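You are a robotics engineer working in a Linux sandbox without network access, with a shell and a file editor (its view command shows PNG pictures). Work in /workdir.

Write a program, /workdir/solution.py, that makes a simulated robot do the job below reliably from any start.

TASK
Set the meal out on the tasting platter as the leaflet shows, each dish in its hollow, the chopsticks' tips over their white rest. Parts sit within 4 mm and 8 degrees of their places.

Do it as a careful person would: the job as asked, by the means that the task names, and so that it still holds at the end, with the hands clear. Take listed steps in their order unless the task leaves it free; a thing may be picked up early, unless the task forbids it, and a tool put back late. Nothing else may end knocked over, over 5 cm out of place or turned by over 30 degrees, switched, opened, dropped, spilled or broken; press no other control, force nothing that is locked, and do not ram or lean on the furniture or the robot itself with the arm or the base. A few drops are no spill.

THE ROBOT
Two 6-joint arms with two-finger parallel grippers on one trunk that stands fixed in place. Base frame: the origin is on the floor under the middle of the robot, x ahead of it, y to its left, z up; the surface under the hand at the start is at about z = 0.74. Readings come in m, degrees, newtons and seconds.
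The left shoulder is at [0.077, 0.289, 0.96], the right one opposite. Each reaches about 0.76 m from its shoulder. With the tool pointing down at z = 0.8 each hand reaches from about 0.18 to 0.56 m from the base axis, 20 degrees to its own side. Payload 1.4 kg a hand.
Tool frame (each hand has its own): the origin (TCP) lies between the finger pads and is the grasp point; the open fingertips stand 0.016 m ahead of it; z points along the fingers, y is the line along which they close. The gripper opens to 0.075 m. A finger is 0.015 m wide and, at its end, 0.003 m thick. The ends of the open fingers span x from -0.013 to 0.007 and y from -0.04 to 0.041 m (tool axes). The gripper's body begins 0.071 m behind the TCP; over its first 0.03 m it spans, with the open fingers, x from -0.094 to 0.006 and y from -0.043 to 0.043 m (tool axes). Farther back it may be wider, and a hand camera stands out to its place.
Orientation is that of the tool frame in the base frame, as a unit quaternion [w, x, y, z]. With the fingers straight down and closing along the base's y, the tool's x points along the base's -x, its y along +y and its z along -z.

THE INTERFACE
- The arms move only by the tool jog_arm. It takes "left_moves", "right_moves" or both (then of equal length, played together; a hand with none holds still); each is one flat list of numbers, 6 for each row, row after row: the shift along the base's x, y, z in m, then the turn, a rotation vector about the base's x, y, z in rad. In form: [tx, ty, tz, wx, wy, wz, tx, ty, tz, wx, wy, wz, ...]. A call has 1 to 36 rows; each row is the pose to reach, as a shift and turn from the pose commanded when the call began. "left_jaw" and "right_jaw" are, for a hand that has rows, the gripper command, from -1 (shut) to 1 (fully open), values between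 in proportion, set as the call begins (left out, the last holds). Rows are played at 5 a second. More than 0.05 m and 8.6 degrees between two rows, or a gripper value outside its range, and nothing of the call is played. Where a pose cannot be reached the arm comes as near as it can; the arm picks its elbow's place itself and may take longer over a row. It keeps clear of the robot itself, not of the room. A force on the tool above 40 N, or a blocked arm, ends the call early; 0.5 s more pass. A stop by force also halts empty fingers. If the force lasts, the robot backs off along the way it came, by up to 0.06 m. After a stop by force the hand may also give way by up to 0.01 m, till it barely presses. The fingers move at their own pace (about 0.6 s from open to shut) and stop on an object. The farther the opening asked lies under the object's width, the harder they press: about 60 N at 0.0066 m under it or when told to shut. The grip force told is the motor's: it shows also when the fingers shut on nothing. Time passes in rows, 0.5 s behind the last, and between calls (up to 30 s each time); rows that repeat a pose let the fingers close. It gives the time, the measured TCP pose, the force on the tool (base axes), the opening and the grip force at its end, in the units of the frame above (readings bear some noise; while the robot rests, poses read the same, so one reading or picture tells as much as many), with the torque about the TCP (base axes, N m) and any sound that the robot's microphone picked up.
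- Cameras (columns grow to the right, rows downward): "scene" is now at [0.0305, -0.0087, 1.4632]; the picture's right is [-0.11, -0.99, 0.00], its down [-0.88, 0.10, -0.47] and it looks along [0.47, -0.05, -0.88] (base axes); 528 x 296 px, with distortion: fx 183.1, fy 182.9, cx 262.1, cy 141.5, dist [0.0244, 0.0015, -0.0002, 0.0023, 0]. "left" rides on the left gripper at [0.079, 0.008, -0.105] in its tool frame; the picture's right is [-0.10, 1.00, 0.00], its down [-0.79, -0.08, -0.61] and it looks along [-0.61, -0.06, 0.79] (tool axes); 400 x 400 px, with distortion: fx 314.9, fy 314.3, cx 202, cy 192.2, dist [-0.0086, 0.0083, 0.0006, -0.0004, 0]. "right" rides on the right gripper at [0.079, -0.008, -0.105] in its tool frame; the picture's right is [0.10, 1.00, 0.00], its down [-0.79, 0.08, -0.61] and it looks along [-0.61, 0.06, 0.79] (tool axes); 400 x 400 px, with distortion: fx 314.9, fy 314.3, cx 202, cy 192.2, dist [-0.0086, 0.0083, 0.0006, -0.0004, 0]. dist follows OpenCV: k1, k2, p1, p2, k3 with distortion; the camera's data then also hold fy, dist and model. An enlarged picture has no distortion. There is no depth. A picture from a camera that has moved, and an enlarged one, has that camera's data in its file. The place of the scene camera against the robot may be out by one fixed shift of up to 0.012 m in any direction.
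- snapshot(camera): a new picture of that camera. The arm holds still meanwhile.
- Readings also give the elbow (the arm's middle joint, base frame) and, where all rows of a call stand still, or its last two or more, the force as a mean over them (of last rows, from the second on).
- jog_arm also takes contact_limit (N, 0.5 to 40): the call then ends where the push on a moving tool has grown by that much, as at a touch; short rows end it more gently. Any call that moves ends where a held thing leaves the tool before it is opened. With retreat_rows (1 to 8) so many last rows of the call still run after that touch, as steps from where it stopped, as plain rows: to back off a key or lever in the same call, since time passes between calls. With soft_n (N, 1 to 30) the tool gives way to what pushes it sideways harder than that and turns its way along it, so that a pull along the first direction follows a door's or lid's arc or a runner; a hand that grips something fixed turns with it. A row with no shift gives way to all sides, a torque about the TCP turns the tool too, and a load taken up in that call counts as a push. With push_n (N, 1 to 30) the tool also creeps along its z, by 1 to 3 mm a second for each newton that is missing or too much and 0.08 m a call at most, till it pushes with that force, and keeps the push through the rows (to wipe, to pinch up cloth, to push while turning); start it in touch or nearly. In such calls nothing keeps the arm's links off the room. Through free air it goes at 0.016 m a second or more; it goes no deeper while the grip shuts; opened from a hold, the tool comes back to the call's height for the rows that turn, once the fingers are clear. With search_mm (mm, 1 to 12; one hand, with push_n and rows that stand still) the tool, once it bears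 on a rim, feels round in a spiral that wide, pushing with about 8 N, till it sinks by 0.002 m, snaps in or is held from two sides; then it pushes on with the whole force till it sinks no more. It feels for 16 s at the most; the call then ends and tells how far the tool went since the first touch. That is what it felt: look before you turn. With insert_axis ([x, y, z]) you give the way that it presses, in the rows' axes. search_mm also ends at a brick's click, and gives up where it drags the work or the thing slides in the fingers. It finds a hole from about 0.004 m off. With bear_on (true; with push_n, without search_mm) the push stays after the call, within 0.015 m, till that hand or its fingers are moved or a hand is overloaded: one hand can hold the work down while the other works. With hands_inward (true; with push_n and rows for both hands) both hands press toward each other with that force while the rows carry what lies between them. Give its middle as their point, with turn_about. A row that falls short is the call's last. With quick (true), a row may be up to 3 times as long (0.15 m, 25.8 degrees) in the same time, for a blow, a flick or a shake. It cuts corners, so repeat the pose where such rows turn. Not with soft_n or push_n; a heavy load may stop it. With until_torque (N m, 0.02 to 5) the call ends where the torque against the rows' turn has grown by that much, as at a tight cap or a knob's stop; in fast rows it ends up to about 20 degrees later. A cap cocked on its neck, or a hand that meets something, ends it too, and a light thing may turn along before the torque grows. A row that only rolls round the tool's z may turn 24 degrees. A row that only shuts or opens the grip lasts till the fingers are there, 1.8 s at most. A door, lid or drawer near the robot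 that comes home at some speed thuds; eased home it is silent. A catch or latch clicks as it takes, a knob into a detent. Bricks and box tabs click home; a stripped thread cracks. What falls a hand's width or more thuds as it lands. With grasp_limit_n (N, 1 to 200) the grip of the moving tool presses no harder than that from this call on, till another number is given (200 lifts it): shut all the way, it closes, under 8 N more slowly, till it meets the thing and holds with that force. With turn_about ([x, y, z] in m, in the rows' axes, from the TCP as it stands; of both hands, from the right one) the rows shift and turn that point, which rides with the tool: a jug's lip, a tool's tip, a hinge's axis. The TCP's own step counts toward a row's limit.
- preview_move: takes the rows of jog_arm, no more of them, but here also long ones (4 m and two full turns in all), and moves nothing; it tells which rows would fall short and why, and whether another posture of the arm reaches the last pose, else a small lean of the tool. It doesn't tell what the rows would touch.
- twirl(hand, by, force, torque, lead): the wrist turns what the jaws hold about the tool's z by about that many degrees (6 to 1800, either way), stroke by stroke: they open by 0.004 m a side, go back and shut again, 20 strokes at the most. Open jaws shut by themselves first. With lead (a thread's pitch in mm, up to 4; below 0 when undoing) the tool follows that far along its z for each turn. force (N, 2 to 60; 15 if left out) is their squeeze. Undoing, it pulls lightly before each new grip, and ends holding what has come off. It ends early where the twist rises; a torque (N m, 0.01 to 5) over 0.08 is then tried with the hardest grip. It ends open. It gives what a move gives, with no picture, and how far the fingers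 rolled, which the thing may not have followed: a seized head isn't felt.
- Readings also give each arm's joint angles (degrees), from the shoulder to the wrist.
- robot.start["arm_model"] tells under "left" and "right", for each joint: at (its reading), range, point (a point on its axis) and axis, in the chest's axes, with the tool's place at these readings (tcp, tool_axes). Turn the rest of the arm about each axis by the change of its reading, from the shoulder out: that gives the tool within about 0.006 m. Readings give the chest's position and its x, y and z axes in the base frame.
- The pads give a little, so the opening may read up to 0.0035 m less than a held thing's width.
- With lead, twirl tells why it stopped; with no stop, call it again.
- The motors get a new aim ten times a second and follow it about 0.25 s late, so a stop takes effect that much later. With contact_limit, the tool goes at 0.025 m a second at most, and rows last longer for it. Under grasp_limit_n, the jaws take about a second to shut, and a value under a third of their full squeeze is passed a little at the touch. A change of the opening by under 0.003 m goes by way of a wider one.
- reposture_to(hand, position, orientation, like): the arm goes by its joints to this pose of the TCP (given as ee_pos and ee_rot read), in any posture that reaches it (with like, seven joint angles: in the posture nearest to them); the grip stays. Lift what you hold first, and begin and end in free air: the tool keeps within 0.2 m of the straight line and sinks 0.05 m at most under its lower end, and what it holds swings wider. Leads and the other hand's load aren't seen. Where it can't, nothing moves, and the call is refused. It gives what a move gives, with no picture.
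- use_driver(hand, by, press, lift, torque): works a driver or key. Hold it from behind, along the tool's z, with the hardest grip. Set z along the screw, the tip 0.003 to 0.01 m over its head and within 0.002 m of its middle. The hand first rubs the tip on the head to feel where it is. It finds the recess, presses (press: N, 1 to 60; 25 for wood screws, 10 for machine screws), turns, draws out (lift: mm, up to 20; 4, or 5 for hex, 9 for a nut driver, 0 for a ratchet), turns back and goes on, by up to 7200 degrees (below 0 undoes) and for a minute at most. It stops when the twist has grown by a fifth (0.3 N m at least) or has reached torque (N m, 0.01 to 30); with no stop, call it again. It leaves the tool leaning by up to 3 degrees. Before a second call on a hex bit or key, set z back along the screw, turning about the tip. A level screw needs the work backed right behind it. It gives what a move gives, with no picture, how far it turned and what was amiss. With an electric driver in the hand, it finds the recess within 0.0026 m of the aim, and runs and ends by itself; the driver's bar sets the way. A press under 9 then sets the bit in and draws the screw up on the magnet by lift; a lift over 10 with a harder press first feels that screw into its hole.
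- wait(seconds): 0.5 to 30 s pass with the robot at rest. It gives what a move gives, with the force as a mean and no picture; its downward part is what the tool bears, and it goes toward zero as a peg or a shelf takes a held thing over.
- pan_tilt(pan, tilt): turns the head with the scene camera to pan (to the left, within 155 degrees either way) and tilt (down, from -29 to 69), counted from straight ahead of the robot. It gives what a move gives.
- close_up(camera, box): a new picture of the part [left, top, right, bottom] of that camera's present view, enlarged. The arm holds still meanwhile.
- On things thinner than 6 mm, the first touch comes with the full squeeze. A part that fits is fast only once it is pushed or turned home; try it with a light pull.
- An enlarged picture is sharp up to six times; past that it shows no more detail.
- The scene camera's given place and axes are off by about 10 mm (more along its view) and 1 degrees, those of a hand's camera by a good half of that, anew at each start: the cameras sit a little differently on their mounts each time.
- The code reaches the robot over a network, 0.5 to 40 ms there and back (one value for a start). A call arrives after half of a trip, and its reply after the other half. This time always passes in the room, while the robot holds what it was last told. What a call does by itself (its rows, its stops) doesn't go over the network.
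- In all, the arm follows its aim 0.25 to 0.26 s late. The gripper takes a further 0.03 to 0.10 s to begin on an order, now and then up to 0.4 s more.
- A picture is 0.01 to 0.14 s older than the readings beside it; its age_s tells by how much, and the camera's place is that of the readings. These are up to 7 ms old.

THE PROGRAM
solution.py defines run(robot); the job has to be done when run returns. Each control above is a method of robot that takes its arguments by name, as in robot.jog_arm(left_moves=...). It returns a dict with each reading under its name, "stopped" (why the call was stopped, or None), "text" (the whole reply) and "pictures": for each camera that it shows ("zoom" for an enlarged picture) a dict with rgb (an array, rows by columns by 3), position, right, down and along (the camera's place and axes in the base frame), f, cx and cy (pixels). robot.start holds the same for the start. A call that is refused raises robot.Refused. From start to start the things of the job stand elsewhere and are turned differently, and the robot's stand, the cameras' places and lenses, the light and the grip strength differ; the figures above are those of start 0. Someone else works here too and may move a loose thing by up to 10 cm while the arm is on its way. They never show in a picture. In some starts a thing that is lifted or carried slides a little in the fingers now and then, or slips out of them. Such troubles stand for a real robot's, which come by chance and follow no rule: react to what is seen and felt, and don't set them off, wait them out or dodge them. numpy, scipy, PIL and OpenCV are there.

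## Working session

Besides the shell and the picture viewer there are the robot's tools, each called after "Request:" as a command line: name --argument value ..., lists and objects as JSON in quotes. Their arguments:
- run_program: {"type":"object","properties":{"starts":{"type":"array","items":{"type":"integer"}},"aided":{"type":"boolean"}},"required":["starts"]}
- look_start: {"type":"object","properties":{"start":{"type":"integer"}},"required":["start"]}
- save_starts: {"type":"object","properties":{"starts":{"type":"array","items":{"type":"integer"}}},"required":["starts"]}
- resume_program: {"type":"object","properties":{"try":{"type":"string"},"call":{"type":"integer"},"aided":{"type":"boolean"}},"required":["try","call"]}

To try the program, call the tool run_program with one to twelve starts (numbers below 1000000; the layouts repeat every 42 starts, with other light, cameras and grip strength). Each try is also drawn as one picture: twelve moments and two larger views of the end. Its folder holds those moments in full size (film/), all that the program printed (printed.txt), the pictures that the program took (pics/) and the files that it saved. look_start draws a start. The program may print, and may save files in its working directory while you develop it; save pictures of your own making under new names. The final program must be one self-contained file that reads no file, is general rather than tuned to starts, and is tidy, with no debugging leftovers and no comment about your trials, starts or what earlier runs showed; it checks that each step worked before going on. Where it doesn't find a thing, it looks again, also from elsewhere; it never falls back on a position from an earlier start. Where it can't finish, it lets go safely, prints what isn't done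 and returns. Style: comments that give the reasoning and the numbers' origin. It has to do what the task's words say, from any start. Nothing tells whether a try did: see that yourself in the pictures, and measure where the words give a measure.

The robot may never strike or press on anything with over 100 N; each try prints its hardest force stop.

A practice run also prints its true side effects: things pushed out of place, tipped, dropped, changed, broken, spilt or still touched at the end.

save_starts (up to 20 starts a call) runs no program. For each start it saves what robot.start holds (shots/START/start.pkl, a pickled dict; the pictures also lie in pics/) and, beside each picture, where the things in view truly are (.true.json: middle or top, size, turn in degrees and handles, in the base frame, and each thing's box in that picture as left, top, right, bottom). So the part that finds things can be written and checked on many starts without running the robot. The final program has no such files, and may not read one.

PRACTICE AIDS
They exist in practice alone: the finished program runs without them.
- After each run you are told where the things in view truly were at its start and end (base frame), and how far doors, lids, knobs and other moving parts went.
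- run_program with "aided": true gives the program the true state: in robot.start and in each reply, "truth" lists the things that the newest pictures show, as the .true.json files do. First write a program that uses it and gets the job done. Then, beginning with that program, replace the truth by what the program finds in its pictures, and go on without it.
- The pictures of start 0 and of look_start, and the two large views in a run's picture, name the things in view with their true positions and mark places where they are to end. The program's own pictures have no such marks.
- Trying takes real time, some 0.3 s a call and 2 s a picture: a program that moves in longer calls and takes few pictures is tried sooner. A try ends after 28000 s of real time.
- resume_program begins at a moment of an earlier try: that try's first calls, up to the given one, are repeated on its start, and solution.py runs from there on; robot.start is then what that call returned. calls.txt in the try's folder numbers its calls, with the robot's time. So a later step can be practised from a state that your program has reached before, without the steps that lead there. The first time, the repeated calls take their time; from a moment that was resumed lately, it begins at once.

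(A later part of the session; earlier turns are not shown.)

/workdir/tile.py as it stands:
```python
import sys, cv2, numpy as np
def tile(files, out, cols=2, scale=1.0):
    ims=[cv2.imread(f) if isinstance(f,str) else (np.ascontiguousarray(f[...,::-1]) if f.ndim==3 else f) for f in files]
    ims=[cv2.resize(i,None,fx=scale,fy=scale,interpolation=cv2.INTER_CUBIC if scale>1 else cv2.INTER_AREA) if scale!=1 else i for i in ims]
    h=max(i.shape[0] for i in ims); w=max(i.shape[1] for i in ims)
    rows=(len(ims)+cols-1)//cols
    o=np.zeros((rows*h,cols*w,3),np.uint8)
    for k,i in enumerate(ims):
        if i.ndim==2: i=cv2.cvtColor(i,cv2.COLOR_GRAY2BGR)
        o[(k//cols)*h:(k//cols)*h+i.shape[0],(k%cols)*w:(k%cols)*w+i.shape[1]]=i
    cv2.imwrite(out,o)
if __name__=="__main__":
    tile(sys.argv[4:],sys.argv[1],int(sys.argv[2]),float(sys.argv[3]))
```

```bash
cd /workdir; ls; wc -l src/* *.py; cat build.py; cat lib.py; cat src/10_geometry.py
```

```text
ba.py
ba2.py
build.py
dbg.py
kin.py
kin0.py
lib.py
lib0.py
log.txt
mk.py
my
pics
plan_test.py
replay.py
runs
shots
show.sh
solution.py
src
start0
t.py
t2.py
tile.py
v1.py
vis0.py
x1.py
x2.py
x3.py
x4.py
xrec.py
   164 src/10_geometry.py
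   178 src/20_picture.py
    73 src/30_platter.py
   115 src/40_calibration.py
   119 src/50_arm.py
   163 src/60_eyes.py
   111 src/70_things.py
   143 src/75_planner.py
    30 src/80_sight.py
   254 src/90_job.py
    86 ba.py
    28 ba2.py
     5 build.py
    25 dbg.py
    26 kin.py
    25 kin0.py
    30 lib.py
    24 lib0.py
    41 mk.py
    37 plan_test.py
    13 replay.py
  1369 solution.py
    26 t.py
    11 t2.py
    13 tile.py
    12 v1.py
    18 vis0.py
    59 x1.py
    39 x2.py
    60 x3.py
    10 x4.py
     9 xrec.py
  3316 total
import sys,glob
def core(upto='99'): return "".join(open(f).read() for f in sorted(glob.glob('/workdir/src/[0-9]*.py')) if f.split('/')[-1][:2]<=upto)
if __name__=="__main__":
    extra="".join(open(f).read() for f in sys.argv[2:])
    open('/workdir/solution.py','w').write((core(sys.argv[1])+extra).rstrip()+"\n")
import sys,pickle,glob,numpy as np,cv2
from build import core
exec(core('89'))
from tile import tile
from dbg import *
np.set_printoptions(precision=2,suppress=True,linewidth=200)
def load(run): return pickle.load(open(glob.glob(f'/workdir/runs/{run}*/data.pkl')[0],'rb'))
def pic_of(d):
    p=Picture(d['data'],d['pose'],d['gains']); p.name=d['name']
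    if d.get('tool') is not None:
        class A: opening=d['opening']
        for b in Arm.fingers(A): p.hide(apply(d['tool'],b))
    return p
KINDS={k.name:k for k in [*SUSHI.values(),LASAGNE,POT,COOKIE,ROLL,REST,STICK]}
NAMES={'nori':SUSHI['nori'],'cucumber':SUSHI['cucumber'],'sesame':SUSHI['sesame'],'lasagne':LASAGNE,'peanut':POT,'mint':ROLL,'small':COOKIE,'red':STICK}
def kind_of(t): return REST if t['name']=='chopstick rest' else NAMES.get(t['name'].split()[0]) if 'tray' not in t['name'] else None
def true_pose(d):
    k=KINDS[d['kind']]; g=d['guess']; c=[t for t in d['truth'] if kind_of(t) is k]
    if not c: return None
    mid=(g@[0,0,k.height/2,1])[:3]; t=min(c,key=lambda t:np.linalg.norm(t['centre']-mid))
    yaw=yaw_of(g)+(0 if k.round else wrap(t['yaw']*DEG-yaw_of(g),2*np.pi/len(k.turns)))
    return upright(*t['centre'][:2],t['centre'][2]-k.height/2+(0.0005 if round(k.height*1e3)%2 else 0),yaw)
def crop(p,pose,k,size=400,margin=1.25,lines=(),gain=1.5):
    px=p.project(apply(pose,k.hull)); c=(px.min(0)+px.max(0))/2; r=np.ptp(px,axis=0).max()/2*margin
    s=size/(2*r); M=np.array([[s,0,size/2-s*c[0]],[0,s,size/2-s*c[1]]])
    im=cv2.warpAffine(p.raw,M,(size,size),flags=cv2.INTER_CUBIC); im=np.uint8(np.clip(im*gain,0,255))
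    for pts,col in lines:
        for q in (pts if pts.shape[-1]==2 else p.project(pts))@M[:,:2].T+M[:,2]:
            if np.abs(q).max()<5000: cv2.circle(im,tuple(int(v) for v in np.round(q)),1,col,-1)
    return im
import cv2
import numpy as np
from scipy.spatial.transform import Rotation

MM = 1e-3
DEG = np.pi / 180
TABLE = 0.74                              # height of the table top
SIDE = {"left": 1.0, "right": -1.0}


class Trouble(Exception):
    """A step did not work out; the caller looks again and tries anew."""


# ---------------------------------------------------------------- poses
# A pose is a 4 x 4 matrix. Leading axes of an array hold many poses at once.

def shift(x=0.0, y=0.0, z=0.0):
    x, y, z = np.broadcast_arrays(x, y, z)
    T = np.tile(np.eye(4), x.shape + (1, 1))
    T[..., 0, 3], T[..., 1, 3], T[..., 2, 3] = x, y, z
    return T


def turn(axis, angle):
    i, j = {"x": (1, 2), "y": (2, 0), "z": (0, 1)}[axis]
    T = np.tile(np.eye(4), np.shape(angle) + (1, 1))
    T[..., i, i] = T[..., j, j] = np.cos(angle)
    T[..., j, i] = np.sin(angle)
    T[..., i, j] = -np.sin(angle)
    return T


def twist(v):
    """The pose with the shift v[:3] and the rotation vector v[3:]."""
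    v = np.asarray(v, float)
    T = shift(v[..., 0], v[..., 1], v[..., 2])
    T[..., :3, :3] = Rotation.from_rotvec(v[..., 3:]).as_matrix()
    return T


def untwist(T):
    return np.concatenate([T[..., :3, 3], Rotation.from_matrix(T[..., :3, :3]).as_rotvec()], -1)


def inv(T):
    return np.linalg.inv(T)


def apply(T, points):
    return points @ np.swapaxes(T[..., :3, :3], -1, -2) + T[..., None, :3, 3]


def unit(v):
    return v / (np.linalg.norm(v, axis=-1, keepdims=True) + 1e-12)


def wrap(angle, period=2 * np.pi):
    return (angle + period / 2) % period - period / 2


def yaw_of(T):
    return np.arctan2(T[..., 1, 0], T[..., 0, 0])


def tilt_of(T):
    return np.arccos(np.clip(T[..., 2, 2], -1, 1))


def upright(x, y, z, yaw=0.0):
    return shift(x, y, z) @ turn("z", yaw)


def pointing(yaw, pitch=0.0, lean=0.0):
    """Tool axes: fingers down, camera looking along yaw. Pitch tips the fingers ahead about the
    closing line, lean tips the closing line itself."""
    return turn("z", yaw) @ turn("x", lean) @ turn("y", np.pi - pitch)


def spread(*sigmas):
    return np.diag(np.square(sigmas))


# ---------------------------------------------------------------- the arms' geometry
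# Link lengths as robot.start["arm_model"] gives them. The six angles are: swing about the
# vertical, shoulder, elbow, wrist pitch, wrist yaw and roll.

UPPER_ARM, FOREARM, WRIST, HAND, TCP_OFFSET = 0.264, 0.2523, 0.074, 0.1665, 0.044
ELBOW_CRANK = 13.76 * DEG                 # the elbow's reading with the arm straight


def shoulder(side):
    return np.array([0.06, 0.3 * SIDE[side], 0.96])


def forward(side, q):
    q = np.moveaxis(q, -1, 0)
    return (shift(*shoulder(side)) @ turn("z", q[0]) @ shift(x=0.02)
            @ turn("y", q[1]) @ shift(z=UPPER_ARM)
            @ turn("y", q[2] - ELBOW_CRANK) @ shift(z=FOREARM)
            @ turn("y", q[3] + ELBOW_CRANK) @ shift(z=WRIST)
            @ turn("x", q[4]) @ turn("z", q[5]) @ shift(TCP_OFFSET, 0, HAND))


def inverse(side, T):
    """Joint angles for a tool pose; out of reach, the elbow comes out straight."""
    w = T[..., :3, 3] - HAND * T[..., :3, 2] - TCP_OFFSET * T[..., :3, 0] - shoulder(side)
    swing = np.arctan2(w[..., 1], w[..., 0])
    M = turn("z", -swing) @ T
    slope = np.arctan2(M[..., 0, 2], M[..., 2, 2]) % (2 * np.pi)
    M = turn("y", -slope) @ M
    wag = np.arctan2(-M[..., 1, 2], M[..., 2, 2])
    roll = yaw_of(turn("x", -wag) @ M)
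    out = np.hypot(w[..., 0], w[..., 1]) - 0.02 - WRIST * np.sin(slope)
    up = w[..., 2] - WRIST * np.cos(slope)
    bend = np.arccos(np.clip((out ** 2 + up ** 2 - UPPER_ARM ** 2 - FOREARM ** 2)
                             / (2 * UPPER_ARM * FOREARM), -1, 1))
    lift = np.arctan2(out, up) - np.arctan2(FOREARM * np.sin(bend), UPPER_ARM + FOREARM * np.cos(bend))
    elbow = bend + ELBOW_CRANK
    return np.stack([swing, lift, elbow, slope - lift - elbow, wag, roll], -1)


# The joints' ranges, less about a degree and a half for the command's lead. The elbow keeps 12
# degrees from straight, where friction alone would read as a large force on the tool.
JOINT_LOW = np.array([-120, -60, 26, -86, -86, -116]) * DEG
JOINT_HIGH = np.array([120, 116, 165, 86, 86, 116]) * DEG


def joint_margin(q):
    return np.minimum(q - JOINT_LOW, JOINT_HIGH - q).min(-1)


def camera_mount(side):
    """The hand camera's axes (right, down, along) and place in the tool frame, as the task says."""
    s = SIDE[side]
    T = shift(0.079, 0.008 * s, -0.105)
    axes = [[-0.0975 * s, 0.9952, 0.0], [-0.7877, -0.0766 * s, -0.6113], [-0.6083, -0.0602 * s, 0.7914]]
    T[:3, :3] = Rotation.from_matrix(np.transpose(axes)).as_matrix()
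    return T


def arc(side, start, end, inward=0.0, n=30):
    """Tool poses on a way round the shoulder. Distance, bearing, height, yaw, lean and pitch all
    change evenly, so the way stays in reach and what the hand holds stays level."""
    ends = []
    for T in (start, end):
        x, y, z = T[:3, 3] - shoulder(side)
        bearing = np.arctan2(y, x)
        yaw, lean, pitch = Rotation.from_matrix((T @ turn("y", np.pi))[:3, :3]).as_euler("ZXY")
        ends.append((bearing, np.hypot(x, y), z, wrap(yaw - bearing), -pitch, lean))
    bearing, distance, z, yaw, pitch, lean = np.linspace(*ends, n).T
    distance -= inward * np.sin(np.linspace(0, np.pi, n))
    return shift(*shoulder(side)) @ turn("z", bearing) @ shift(distance, 0, z) @ pointing(yaw, pitch, lean)


def bearing_of(side, point):
    return np.arctan2(*(point[..., :2] - shoulder(side)[:2]).T[::-1])


def viewing(side, point, distance, axes):
    """The tool pose with these axes from which the hand camera looks at a point."""
    return shift(*point) @ axes @ shift(*-(camera_mount(side) @ (0, 0, distance, 1))[:3])
```

```bash
cd /workdir; cat src/20_picture.py src/30_platter.py
```

```text
# ---------------------------------------------------------------- pictures

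class Picture:
    """A picture with the true pose of its camera (as far as known) and with its colour cast removed."""

    def __init__(self, data, pose, gains):
        self.pose = pose
        self.focal = np.array([data["f"], data.get("fy", data["f"])])
        self.centre = np.array([data["cx"], data["cy"]])
        self.distortion = np.array(data.get("dist", np.zeros(5)), float)
        self.raw = data["rgb"].astype(np.float32)
        self.size = np.array(self.raw.shape[1::-1])
        self.hidden = np.zeros(self.raw.shape[:2], np.uint8)
        self.balance(gains)

    def balance(self, gains):
        """Channels: log brightness, warmth (red over blue) and greenness. The last two are the
        same in light and shade; the 20 added to the sum keeps them calm in the dark."""
        r, g, b = np.moveaxis(cv2.GaussianBlur(self.raw * np.float32(gains), (0, 0), 0.8), -1, 0)
        total = r + g + b + 20
        self.colour = np.dstack([np.log(total), (r - b) / total, (2 * g - r - b) / total])

    @property
    def eye(self):
        return self.pose[:3, 3]

    def depth(self, points):
        return (points - self.eye) @ self.pose[:3, 2]

    def project(self, points):
        d = (points - self.eye) @ self.pose[:3, :3]
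        x, y = np.moveaxis(d[..., :2] / np.maximum(d[..., 2:], 0.005), -1, 0)
        k1, k2, p1, p2, k3 = self.distortion
        r = np.minimum(x * x + y * y, 3.0)
        radial = 1 + r * (k1 + r * (k2 + r * k3))
        bent = np.stack([x * radial + 2 * p1 * x * y + p2 * (r + 2 * x * x),
                         y * radial + p1 * (r + 2 * y * y) + 2 * p2 * x * y], -1)
        return bent * self.focal + self.centre

    def on_plane(self, pixels, z):
        """Where the rays through these pixels meet the level plane at height z."""
        xy = ((np.asarray(pixels, float) - self.centre) / self.focal).reshape(-1, 1, 2)
        xy = cv2.undistortPoints(xy, np.eye(3), self.distortion)[:, 0]
        rays = np.c_[xy, np.ones(len(xy))] @ self.pose[:3, :3].T
        return self.eye + rays * ((z - self.eye[2]) / np.minimum(rays[:, 2:], -1e-3))

    def inside(self, pixels, border=0):
        return ((pixels >= border) & (pixels <= self.size - 1 - border)).all(-1)

    def outline(self, points):
        """Mask of the convex body with these corners."""
        mask = np.zeros_like(self.hidden)
        points = points[self.depth(points) > 0.01]
        if len(points) > 2:
            corners = np.clip(self.project(points), -4000, 4000)
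            cv2.fillConvexPoly(mask, cv2.convexHull(np.round(corners).astype(np.int32)), 1)
        return mask

    def hide(self, points, border=3):
        """Mark what lies behind a convex body as not to be measured."""
        self.hidden |= cv2.dilate(self.outline(points), np.ones((2 * border + 1,) * 2, np.uint8))


def sample(image, pixels, mode=cv2.INTER_LINEAR):
    pixels = pixels.astype(np.float32)
    return cv2.remap(image, pixels[..., 0], pixels[..., 1], mode, borderMode=cv2.BORDER_REPLICATE)


# ---------------------------------------------------------------- fitting a shape's edges
# A shape tells, for a given eye, points on its visible edges, each with the edge's direction, the
# way out of the shape and a kind. It also scores colour profiles that cross those edges.

STEP = 0.5                                # pixels between the samples of a profile
FLANK = 6                                 # samples that a score needs on each side


class Edges:
    """The edges of a shape at a pose as one picture shows them, and their scores across."""

    def __init__(self, shape, pose, picture, reach):
        self.picture = picture
        local, along, outward, kind = shape.edges(apply(inv(pose), picture.eye[None])[0])
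        points = apply(pose, local)
        pixels = picture.project(points)
        keep = picture.inside(pixels, 3) & (picture.depth(points) > 0.03)
        keep[keep] = picture.hidden[tuple(np.round(pixels[keep, ::-1]).astype(int).T)] == 0
        self.local, self.pixels, self.kind = local[keep], pixels[keep], kind[keep]
        along = picture.project(apply(pose, self.local + MM * along[keep])) - self.pixels
        outward = picture.project(apply(pose, self.local + MM * outward[keep])) - self.pixels
        normals = unit(along[:, ::-1] * [1, -1])
        self.normals = normals * np.where((normals * outward).sum(1) < 0, -1, 1)[:, None]
        n = int(np.ceil(reach / STEP))
        self.offsets = np.arange(-n, n + 1) * STEP
        self.scores = np.zeros((len(self.local), 2 * n + 1))
        if keep.any():
            across = np.arange(-n - FLANK, n + FLANK + 1) * STEP
            line = self.pixels[:, None] + self.normals[:, None] * across[:, None]
            # Averaging along the edge calms grain and speckles.
            aside = self.normals[:, None, ::-1] * [1, -1]
            profiles = np.mean([sample(picture.colour, line + k * aside) for k in (-1.2, 0, 1.2)], 0)
            blocked = (sample(picture.hidden, line, cv2.INTER_NEAREST) > 0) | ~picture.inside(line)
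            self.scores = shape.score(profiles, self.kind) * ~blocked[:, FLANK:-FLANK]
        self.jacobian = np.stack(
            [((picture.project(apply(pose @ twist(1e-5 * e), self.local)) - self.pixels) * self.normals).sum(1)
             for e in np.eye(6)], 1) / 1e-5

    def peaks(self, expected, width):
        """For each point the offset of the best edge near the expected one, and its score."""
        near = np.exp(-0.5 * ((self.offsets - expected[:, None]) / width) ** 2)
        s = self.scores
        is_peak = np.zeros(s.shape, bool)
        is_peak[:, 1:-1] = (s[:, 1:-1] >= s[:, :-2]) & (s[:, 1:-1] > s[:, 2:])
        rated = np.where(is_peak, np.sqrt(np.clip(s, 0, 9)) * near, 0)
        rows = np.arange(len(s))
        j = np.clip(rated.argmax(1), 1, s.shape[1] - 2)
        a, b, c = s[rows, j - 1], s[rows, j], s[rows, j + 1]
        fine = np.clip(0.5 * (a - c) / np.minimum(a - 2 * b + c, -1e-9), -0.5, 0.5)
        return self.offsets[j] + fine * STEP, np.where(is_peak[rows, j], b, 0)


def beside(profiles, k):
    """The profiles' values k samples outward of each place that is scored."""
    return profiles[:, FLANK + k:profiles.shape[1] - FLANK + k]


class Fit:
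    """A shape's pose from the pictures' edges and a prior. The covariances are those of a twist in
    the shape's own frame."""

    PIXEL_NOISE = 1.2                     # well over the scatter, since neighbours err together

    def __init__(self, shape, pictures, pose, covariance, start=None, reaches=(6, 4, 3, 3)):
        prior, self.pose = np.linalg.inv(covariance), pose if start is None else start
        for reach in reaches:
            self.edges = [Edges(shape, self.pose, picture, reach) for picture in pictures]
            J = np.concatenate([e.jacobian for e in self.edges])
            drift = untwist(inv(pose) @ self.pose)
            step = np.zeros(6)
            for width in (reach, reach / 2, reach / 3):
                found, score = np.concatenate([e.peaks(e.jacobian @ step, width) for e in self.edges], 1)
                for _ in range(3):
                    miss = found - J @ step
                    weight = np.clip(score - 0.5, 0, 1) / (1 + (1.5 * miss / width) ** 2) ** 2
                    self.information = (J.T * weight) @ J / self.PIXEL_NOISE ** 2
                    pull = (J.T * weight) @ found / self.PIXEL_NOISE ** 2
                    step = np.linalg.solve(self.information + prior, pull - prior @ drift)
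            self.pose = self.pose @ twist(step)
        self.covariance = np.linalg.inv(self.information + prior)
        self.kind = np.concatenate([e.kind for e in self.edges])
        self.hits = (np.abs(found - J @ step) < 1.2) & (score > 1)
        self.share = self.hits.mean() if len(self.hits) else 0.0


def search(shape, picture, pose, covariance, tries=3000, seed=0):
    """The pose within the prior's spread whose edges collect the highest score: random trial
    poses, drawn ever closer round the best ones while the scores are blurred less and less."""
    rng = np.random.default_rng(seed)
    root = np.linalg.cholesky(covariance)
    edges = Edges(shape, pose, picture, 1)
    if len(edges.local) < 8:
        return pose
    sway = np.percentile(np.linalg.norm(edges.jacobian @ root, axis=1), 80)
    edges = Edges(shape, pose, picture, float(np.clip(3.5 * sway, 4, 60)))
    J, rows = edges.jacobian @ root, np.arange(len(edges.local))
    best, scale = np.zeros((1, 6)), 1.3
    while True:
        blur = max(0.2 * sway * scale, 1.0)
        evidence = cv2.dilate(np.float32(np.clip(edges.scores, 0, 2)), np.ones((1, 2 * int(blur) + 1)))
        evidence = cv2.GaussianBlur(evidence, (2 * int(3 * blur / STEP) + 1, 1), blur / STEP)
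        trial = np.r_[best, best[rng.integers(len(best), size=tries)] + scale * rng.normal(size=(tries, 6))]
        columns = np.clip(np.round((trial @ J.T - edges.offsets[0]) / STEP), 0, evidence.shape[1] - 1)
        merit = evidence[rows, columns.astype(int)].mean(1) - 0.006 * (trial ** 2).sum(1)
        best = trial[np.argsort(-merit)[:30]]
        if sway * scale < 1.5:
            return pose @ twist(root @ best[0])
        scale *= 0.5


# ---------------------------------------------------------------- the platter
# Its frame lies on the table under its middle, x to the right and y to the back as the leaflet's
# view from above has it. The measures were taken from close-ups.

PLATTER_HALF = np.array([0.185, 0.125])
PLATTER_TOP, HOLLOW_FLOOR = 0.022, 0.019
BACK_ROW, SUSHI_ROW, REST_ROW = 0.066, -0.0217, -0.0855
SUSHI_X = (np.arange(6) - 2.5) * 0.0538
# Hollows: middle, then the radius or the half sides.
HOLLOWS = {"lasagne": (-0.1244, BACK_ROW, 0.029, 0.029), "pot": (-0.0477, BACK_ROW, 0.0222),
           "roll": (0.0361, BACK_ROW, 0.0455, 0.0207), "cookie": (0.1327, BACK_ROW, 0.030),
           "rest": (-0.0398, REST_ROW, 0.0089, 0.0267),
           **{f"sushi{i}": (x, SUSHI_ROW, 0.0202) for i, x in enumerate(SUSHI_X)}}
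WOODEN_REST_X, WOODEN_REST_TOP = 0.070, 0.041
WOOD = np.array([1.28, 1.04, 0.68])       # its colour where the table is plain grey: warmth 0.19


def box_corners(half_x, half_y, low, high):
    return np.array([(x, y, z) for x in (-half_x, half_x) for y in (-half_y, half_y) for z in (low, high)])


def ring(n):
    a = np.arange(n) * 2 * np.pi / n
    return np.c_[np.cos(a), np.sin(a), np.zeros(n)]


def contour(halves, spacing):
    """Points round a circle (one measure) or a rectangle (two), with their outward normals."""
    if len(halves) == 1:
        normals = ring(int(2 * np.pi * halves[0] / spacing))
        return halves[0] * normals, normals
    points, normals = [], []
    for axis in (0, 1):
        n = max(int(2 * halves[1 - axis] / spacing), 3)
        run = np.outer(np.linspace(-1, 1, n) * (halves[1 - axis] - 2 * MM), np.eye(3)[1 - axis])
        for normal in (np.eye(3)[axis], -np.eye(3)[axis]):
            points.append(run + halves[axis] * normal)
            normals.append(np.tile(normal, (n, 1)))
    return np.concatenate(points), np.concatenate(normals)


class Platter:
    """Its outline, where wood ends, and the dark line round each hollow."""

    OUTLINE, HOLLOW = 0, 1

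    def __init__(self, hollows):
        parts = [contour(PLATTER_HALF, 6 * MM)] + [contour(h[2:], 4 * MM) for h in hollows]
        middles = [(0, 0, 0)] + [(*h[:2], 0) for h in hollows]
        self.points = np.concatenate([p + middle for (p, _), middle in zip(parts, middles)])
        self.normals = np.concatenate([n for _, n in parts])
        self.kind = (np.arange(len(self.points)) >= len(parts[0][0])).astype(int)

    def edges(self, eye):
        # Where the eye sees a wall, the line is at the wall's foot; else it is at the rim.
        toward = ((eye - self.points) * self.normals).sum(1) > 0
        hollow = self.kind == self.HOLLOW
        points = self.points + self.normals * (0.3 * MM * (hollow & toward))[:, None]
        points[:, 2] = np.where(toward == hollow, PLATTER_TOP - 0.5 * MM, hollow * (HOLLOW_FLOOR + 0.5 * MM))
        return points, np.cross([0, 0, 1], self.normals), self.normals, self.kind

    def score(self, profiles, kind):
        light, warmth = profiles[..., 0], profiles[..., 1]
        wood_within, wood_beyond = beside(warmth, -5) > 0.11, beside(warmth, 5) > 0.11
        valley = (beside(light, -3) + beside(light, 3) - 2 * beside(light, 0)) / 0.03
        ending = (beside(warmth, -2) - beside(warmth, 2)) / 0.045
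        return wood_within * np.where(kind[:, None] == self.HOLLOW, valley * wood_beyond, ending)


PLATTER, PLATTER_OUTLINE = Platter(HOLLOWS.values()), Platter([])
WOODEN_REST = box_corners(0.008, 0.026, PLATTER_TOP, WOODEN_REST_TOP) + (WOODEN_REST_X, REST_ROW, 0)
```

```bash
cd /workdir; cat src/40_calibration.py src/50_arm.py
```

```text
# ---------------------------------------------------------------- calibration

class Calibration:
    """One Kalman filter over all that the readings get wrong, fed by every view of the platter.

    It holds the platter's place, the scene camera's error and, for each arm: the error of
    its base, the joints' zero errors, their sag under the arm's weight, their play, a small rest
    that wanders with the posture, and the error of the camera's mount."""

    WANDER = np.array([0.06, 0.08, 0.1, 0.12, 0.1, 0.1]) * DEG
    # What one view cannot be trusted beyond, however many edges it has.
    VIEW_FLOOR = spread(0.25 * MM, 0.25 * MM, 0.5 * MM, 0.1 * DEG, 0.1 * DEG, 0.06 * DEG)

    def __init__(self):
        blocks = {"platter": (np.zeros(3), [0.05, 0.05, 10 * DEG]),
                  "scene": (np.zeros(6), [0.014] * 3 + [1.2 * DEG] * 3)}
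        for side in SIDE:
            blocks[side, "base"] = ([3 * MM, 0, -6 * MM, 0, -1.1 * DEG, 0], [9 * MM, 3 * MM, 3 * MM] + [0.4 * DEG] * 3)
            blocks[side, "zero"] = (np.array([0, 0.6, -0.7, 0, 0, 0]) * DEG,
                                    np.array([0.3, 0.7, 0.7, 2.5, 1.2, 2.5]) * DEG)
            blocks[side, "sag"] = (np.array([0.3, 0.55, 0.75, 0.85]) * DEG, np.array([0.12, 0.3, 0.2, 0.2]) * DEG)
            blocks[side, "play"] = (np.array([0.19, 0.06, 0.04, 0.05, 0.11, 0.06]) * DEG, np.full(6, 0.04 * DEG))
            blocks[side, "wander"] = (np.zeros(6), self.WANDER)
            blocks[side, "mount"] = (np.zeros(6), [0.006] * 3 + [0.5 * DEG] * 3)
        self.x = np.concatenate([mean for mean, _ in blocks.values()])
        self.P = spread(*np.concatenate([sigma for _, sigma in blocks.values()]))
        ends = np.cumsum([len(mean) for mean, _ in blocks.values()])
        self.at = {name: slice(end - len(blocks[name][0]), end) for name, end in zip(blocks, ends)}

    def part(self, name, x=None):
        return (self.x if x is None else x)[..., self.at[name]]

    def platter(self, x=None):
        px, py, yaw = np.moveaxis(self.part("platter", x), -1, 0)
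        return upright(px, py, TABLE, yaw)

    def joint_error(self, side, q, slack, x=None):
        slope = q[..., 1:4].sum(-1)
        # How far upper arm, forearm and hand stand out from the joints that carry them.
        upper, fore = np.sin(q[..., 1]), np.sin(q[..., 1] + q[..., 2] - ELBOW_CRANK)
        hand = np.sin(slope) * np.cos(q[..., 4])
        load = np.stack([upper + 0.6 * fore + 0.18 * hand, fore + 0.3 * hand, hand,
                         np.cos(slope) * np.sin(q[..., 4])], -1)
        error = (self.part((side, "zero"), x) + self.part((side, "wander"), x)
                 - self.part((side, "play"), x) * slack + 0 * q)
        error[..., 1:5] += self.part((side, "sag"), x) * load
        return error

    def base(self, side, x=None):
        return shift(*shoulder(side)) @ twist(self.part((side, "base"), x)) @ shift(*-shoulder(side))

    def tool(self, side, q, slack, x=None):
        return self.base(side, x) @ forward(side, q + self.joint_error(side, q, slack, x))

    def mount(self, side, x=None):
        return camera_mount(side) @ twist(self.part((side, "mount"), x))

    def joints(self, side, pose, slack=0.0):
        """The readings at which the tool truly has this pose."""
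        true = inverse(side, inv(self.base(side)) @ pose)
        return true - self.joint_error(side, true - self.joint_error(side, true, slack), slack)

    def jacobian(self, model, x):
        """How the twist of a pose (or a plain vector) that model(x) gives changes with the state."""
        now, near = model(x), model(x + 1e-6 * np.eye(len(x)))
        return (untwist(inv(now) @ near) if now.ndim == 2 else near - now).T / 1e-6

    def doubt(self, model):
        H = self.jacobian(model, self.x)
        return H @ self.P @ H.T + self.VIEW_FLOOR

    def learn_pose(self, model, pose, covariance):
        """Take in a pose that was fitted with doubt(model) as its prior."""
        x = self.x
        for _ in range(3):
            H = self.jacobian(model, x)
            S = H @ self.P @ H.T + self.VIEW_FLOOR
            gain = self.P @ H.T @ np.linalg.inv(S)
            x = self.x + gain @ (untwist(inv(model(x)) @ pose) + H @ (x - self.x))
        values, vectors = np.linalg.eigh(S - covariance)
        root = gain @ vectors * np.sqrt(np.maximum(values, 0))
        self.x, self.P = x, self.P - root @ root.T

    def learn_values(self, model, values, noise):
        """Take in measured values, unless they lie over five sigma from what is expected."""
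        x = self.x
        for _ in range(3):
            H = self.jacobian(model, x)
            weight = np.linalg.inv(H @ self.P @ H.T + noise ** 2 * np.eye(len(values)))
            surprise = values - model(x) + H @ (x - self.x)
            gain = self.P @ H.T @ weight
            x = self.x + gain @ surprise
        if surprise @ weight @ surprise > 25:
            return False
        self.x, self.P = x, self.P - gain @ H @ self.P
        self.P = (self.P + self.P.T) / 2
        return True

    def forget(self, name, keep, sigmas):
        at = self.at[name]
        self.P[at] *= keep
        self.P[:, at] *= keep
        self.P[at, at] += (1 - keep ** 2) * spread(*sigmas)

    def moved(self, side, travel):
        """After some 15 degrees of joint travel, the wandering part is a new one."""
        keep = np.exp(-travel / (15 * DEG))
        self.x[self.at[side, "wander"]] *= keep
        self.forget((side, "wander"), keep, self.WANDER)

    def put_platter(self, pose, sigma):
        self.x[self.at["platter"]] = pose[0, 3], pose[1, 3], yaw_of(pose)
        self.forget("platter", 0.0, [sigma, sigma, sigma / 0.2])


# ---------------------------------------------------------------- moving an arm

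FULL_OPENING = 0.075
FINGERTIP = 0.016                         # ahead of the TCP
# A finger in slices from its tip back: z, its x from and to, and its thickness (from the hand
# camera's pictures).
FINGER = np.array([(16, -6, 5.5, 2.5), (0, -21, 7, 5), (-12, -32, 7, 8), (-52, -64, 8, 25), (-70, -76, 8, 25)]) * MM


def finger_slices(sign, opening, slices):
    return np.array([(x, sign * (opening / 2 + y), z) for z, x0, x1, thick in slices
                     for x in (x0, x1) for y in (0, thick)])


class Arm:
    # Friction holds a joint until the command leads it by this much (from the readings' lag).
    BAND = np.array([0.26, 0.83, 0.5, 0.36, 0.3, 0.33]) * DEG
    PLAY_WIDTH = np.array([0.2, 0.1, 0.1, 0.1, 0.12, 0.1]) * DEG

    def __init__(self, robot, side, calibration):
        self.robot, self.side, self.cal = robot, side, calibration
        self.read(robot.start)
        self.aim = forward(side, self.q)  # the pose last commanded, from which rows count
        self.band = self.BAND.copy()
        self.droop = np.zeros(6)          # the lead at the middle of the band
        self.slack = np.zeros(6)          # where each joint is within its play, -1 to 1

    def read(self, reply):
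        w, x, y, z = reply[self.side + "_ee_rot"]
        pose = shift(*reply[self.side + "_ee_pos"])
        pose[:3, :3] = Rotation.from_quat([x, y, z, w]).as_matrix()
        self.q = inverse(self.side, pose)
        self.opening = reply[self.side + "_opening"]
        self.reply = reply

    @property
    def pose(self):
        return self.cal.tool(self.side, self.q, self.slack)

    def send(self, aims, **options):
        rows = np.c_[aims[:, :3, 3] - self.aim[:3, 3],
                     Rotation.from_matrix(aims[:, :3, :3] @ self.aim[:3, :3].T).as_rotvec()]
        reply = self.robot.jog_arm(**{self.side + "_moves": rows.ravel().tolist()}, **options)
        self.read(reply)
        self.aim = forward(self.side, self.q) if reply["stopped"] else aims[-1]
        return reply["stopped"]

    def follow(self, path, learn=True, **options):
        """Play a path of joint angles, one a row. Each joint is led by its friction band, so that
        all start together and end on the path; a joint with next to no way to go is left alone."""
        trail = np.array([self.q, *path])
        steps = np.diff(trail, axis=0)
        busy = np.ptp(trail, axis=0) > 0.1 * DEG
        heading, headings = np.sign(steps.sum(0)) * busy, []
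        for step in steps:
            heading = np.where(busy & (np.abs(step) > 0.02 * DEG), np.sign(step), heading)
            headings.append(heading)
        aims = forward(self.side, path + self.droop + self.band * headings)
        aims = np.concatenate([aims, aims[-1:]])
        stopped = None
        for part in np.array_split(aims, int(np.ceil(len(aims) / 36))):
            stopped = stopped or self.send(part, **options)
        miss = path[-1] - self.q
        for step in steps:
            self.slack = np.clip(self.slack + (step - miss / len(steps)) / self.PLAY_WIDTH, -1, 1)
        self.cal.moved(self.side, np.linalg.norm(self.q - trail[0]))
        if stopped:
            raise Trouble(f"the {self.side} arm was stopped: {stopped}")
        if learn:
            miss = np.clip(miss, -0.6 * DEG, 0.6 * DEG) * (np.abs(steps[-4:].sum(0)) > 0.3 * DEG)
            self.droop += 0.35 * miss
            self.band += 0.06 * miss * heading

    def run(self, way, speed, **options):
        """Go along a finely spaced way of joint angles at up to speed (m/s), easing in and out."""
        poses = forward(self.side, way)
        steps = untwist(inv(poses[:-1]) @ poses[1:])
        # In rows: five a second, and turns of at most 6 degrees, which leaves room for the lead.
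        length = np.maximum(np.linalg.norm(steps[:, :3], axis=1) * 5 / speed,
                            np.linalg.norm(steps[:, 3:], axis=1) / min(6 * DEG, 40 * DEG * speed))
        length = np.r_[0, np.cumsum(length + 1e-9)]
        n = int(np.ceil(length[-1])) + (2 if length[-1] > 1.5 else 0)
        pace = np.minimum(np.minimum(np.arange(1, n + 1), np.arange(n, 0, -1)), 2.5)
        marks = np.cumsum(pace) / pace.sum() * length[-1]
        self.follow(np.stack([np.interp(marks, length, joint) for joint in way.T], 1), **options)

    def joints(self, poses):
        return np.clip(self.cal.joints(self.side, poses, self.slack), JOINT_LOW - DEG, JOINT_HIGH + DEG)

    def trace(self, poses, speed, **options):
        """Take the tool through these true poses, of which the first is the present one."""
        way = self.joints(poses)
        slack = np.clip(self.slack + (way[-1] - way[-4]) * 3 / self.PLAY_WIDTH, -1, 1)
        play = self.cal.part((self.side, "play")) * (slack - self.slack)
        s = np.linspace(0, 1, len(way))[:, None]
        self.run(way + (1 - s) * (self.q - way[0]) + s * play, speed, **options)

    def line(self, pose, speed=0.08, **options):
        start, s = self.pose, np.linspace(0, 1, 20)[:, None]
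        self.trace(start @ twist(s * untwist(inv(start) @ pose)), speed, **options)

    def miss(self, pose):
        return self.pose[:3, 3] - pose[:3, 3]

    def swing(self, pose, speed=0.18, inward=0.0):
        self.trace(arc(self.side, self.pose, pose, inward), speed)

    def jaw(self, opening, rows=4, **options):
        """Work the fingers. The joints are eased to the middle of their bands, so none slips."""
        command = float(np.clip(2 * opening / FULL_OPENING - 1, -1, 1))
        aim = forward(self.side, self.q + self.droop)
        self.send(np.tile(aim, (rows, 1, 1)), **{self.side + "_jaw": command}, **options)

    def fingers(self):
        """The hand as its own camera sees it, as convex bodies in the tool frame."""
        bodies = [finger_slices(sign, self.opening, part) for sign in (-1, 1) for part in (FINGER[:3], FINGER[2:])]
        return bodies + [box_corners(0.05, 0.07, -0.075, -0.061) - (0.042, 0, 0)]
```

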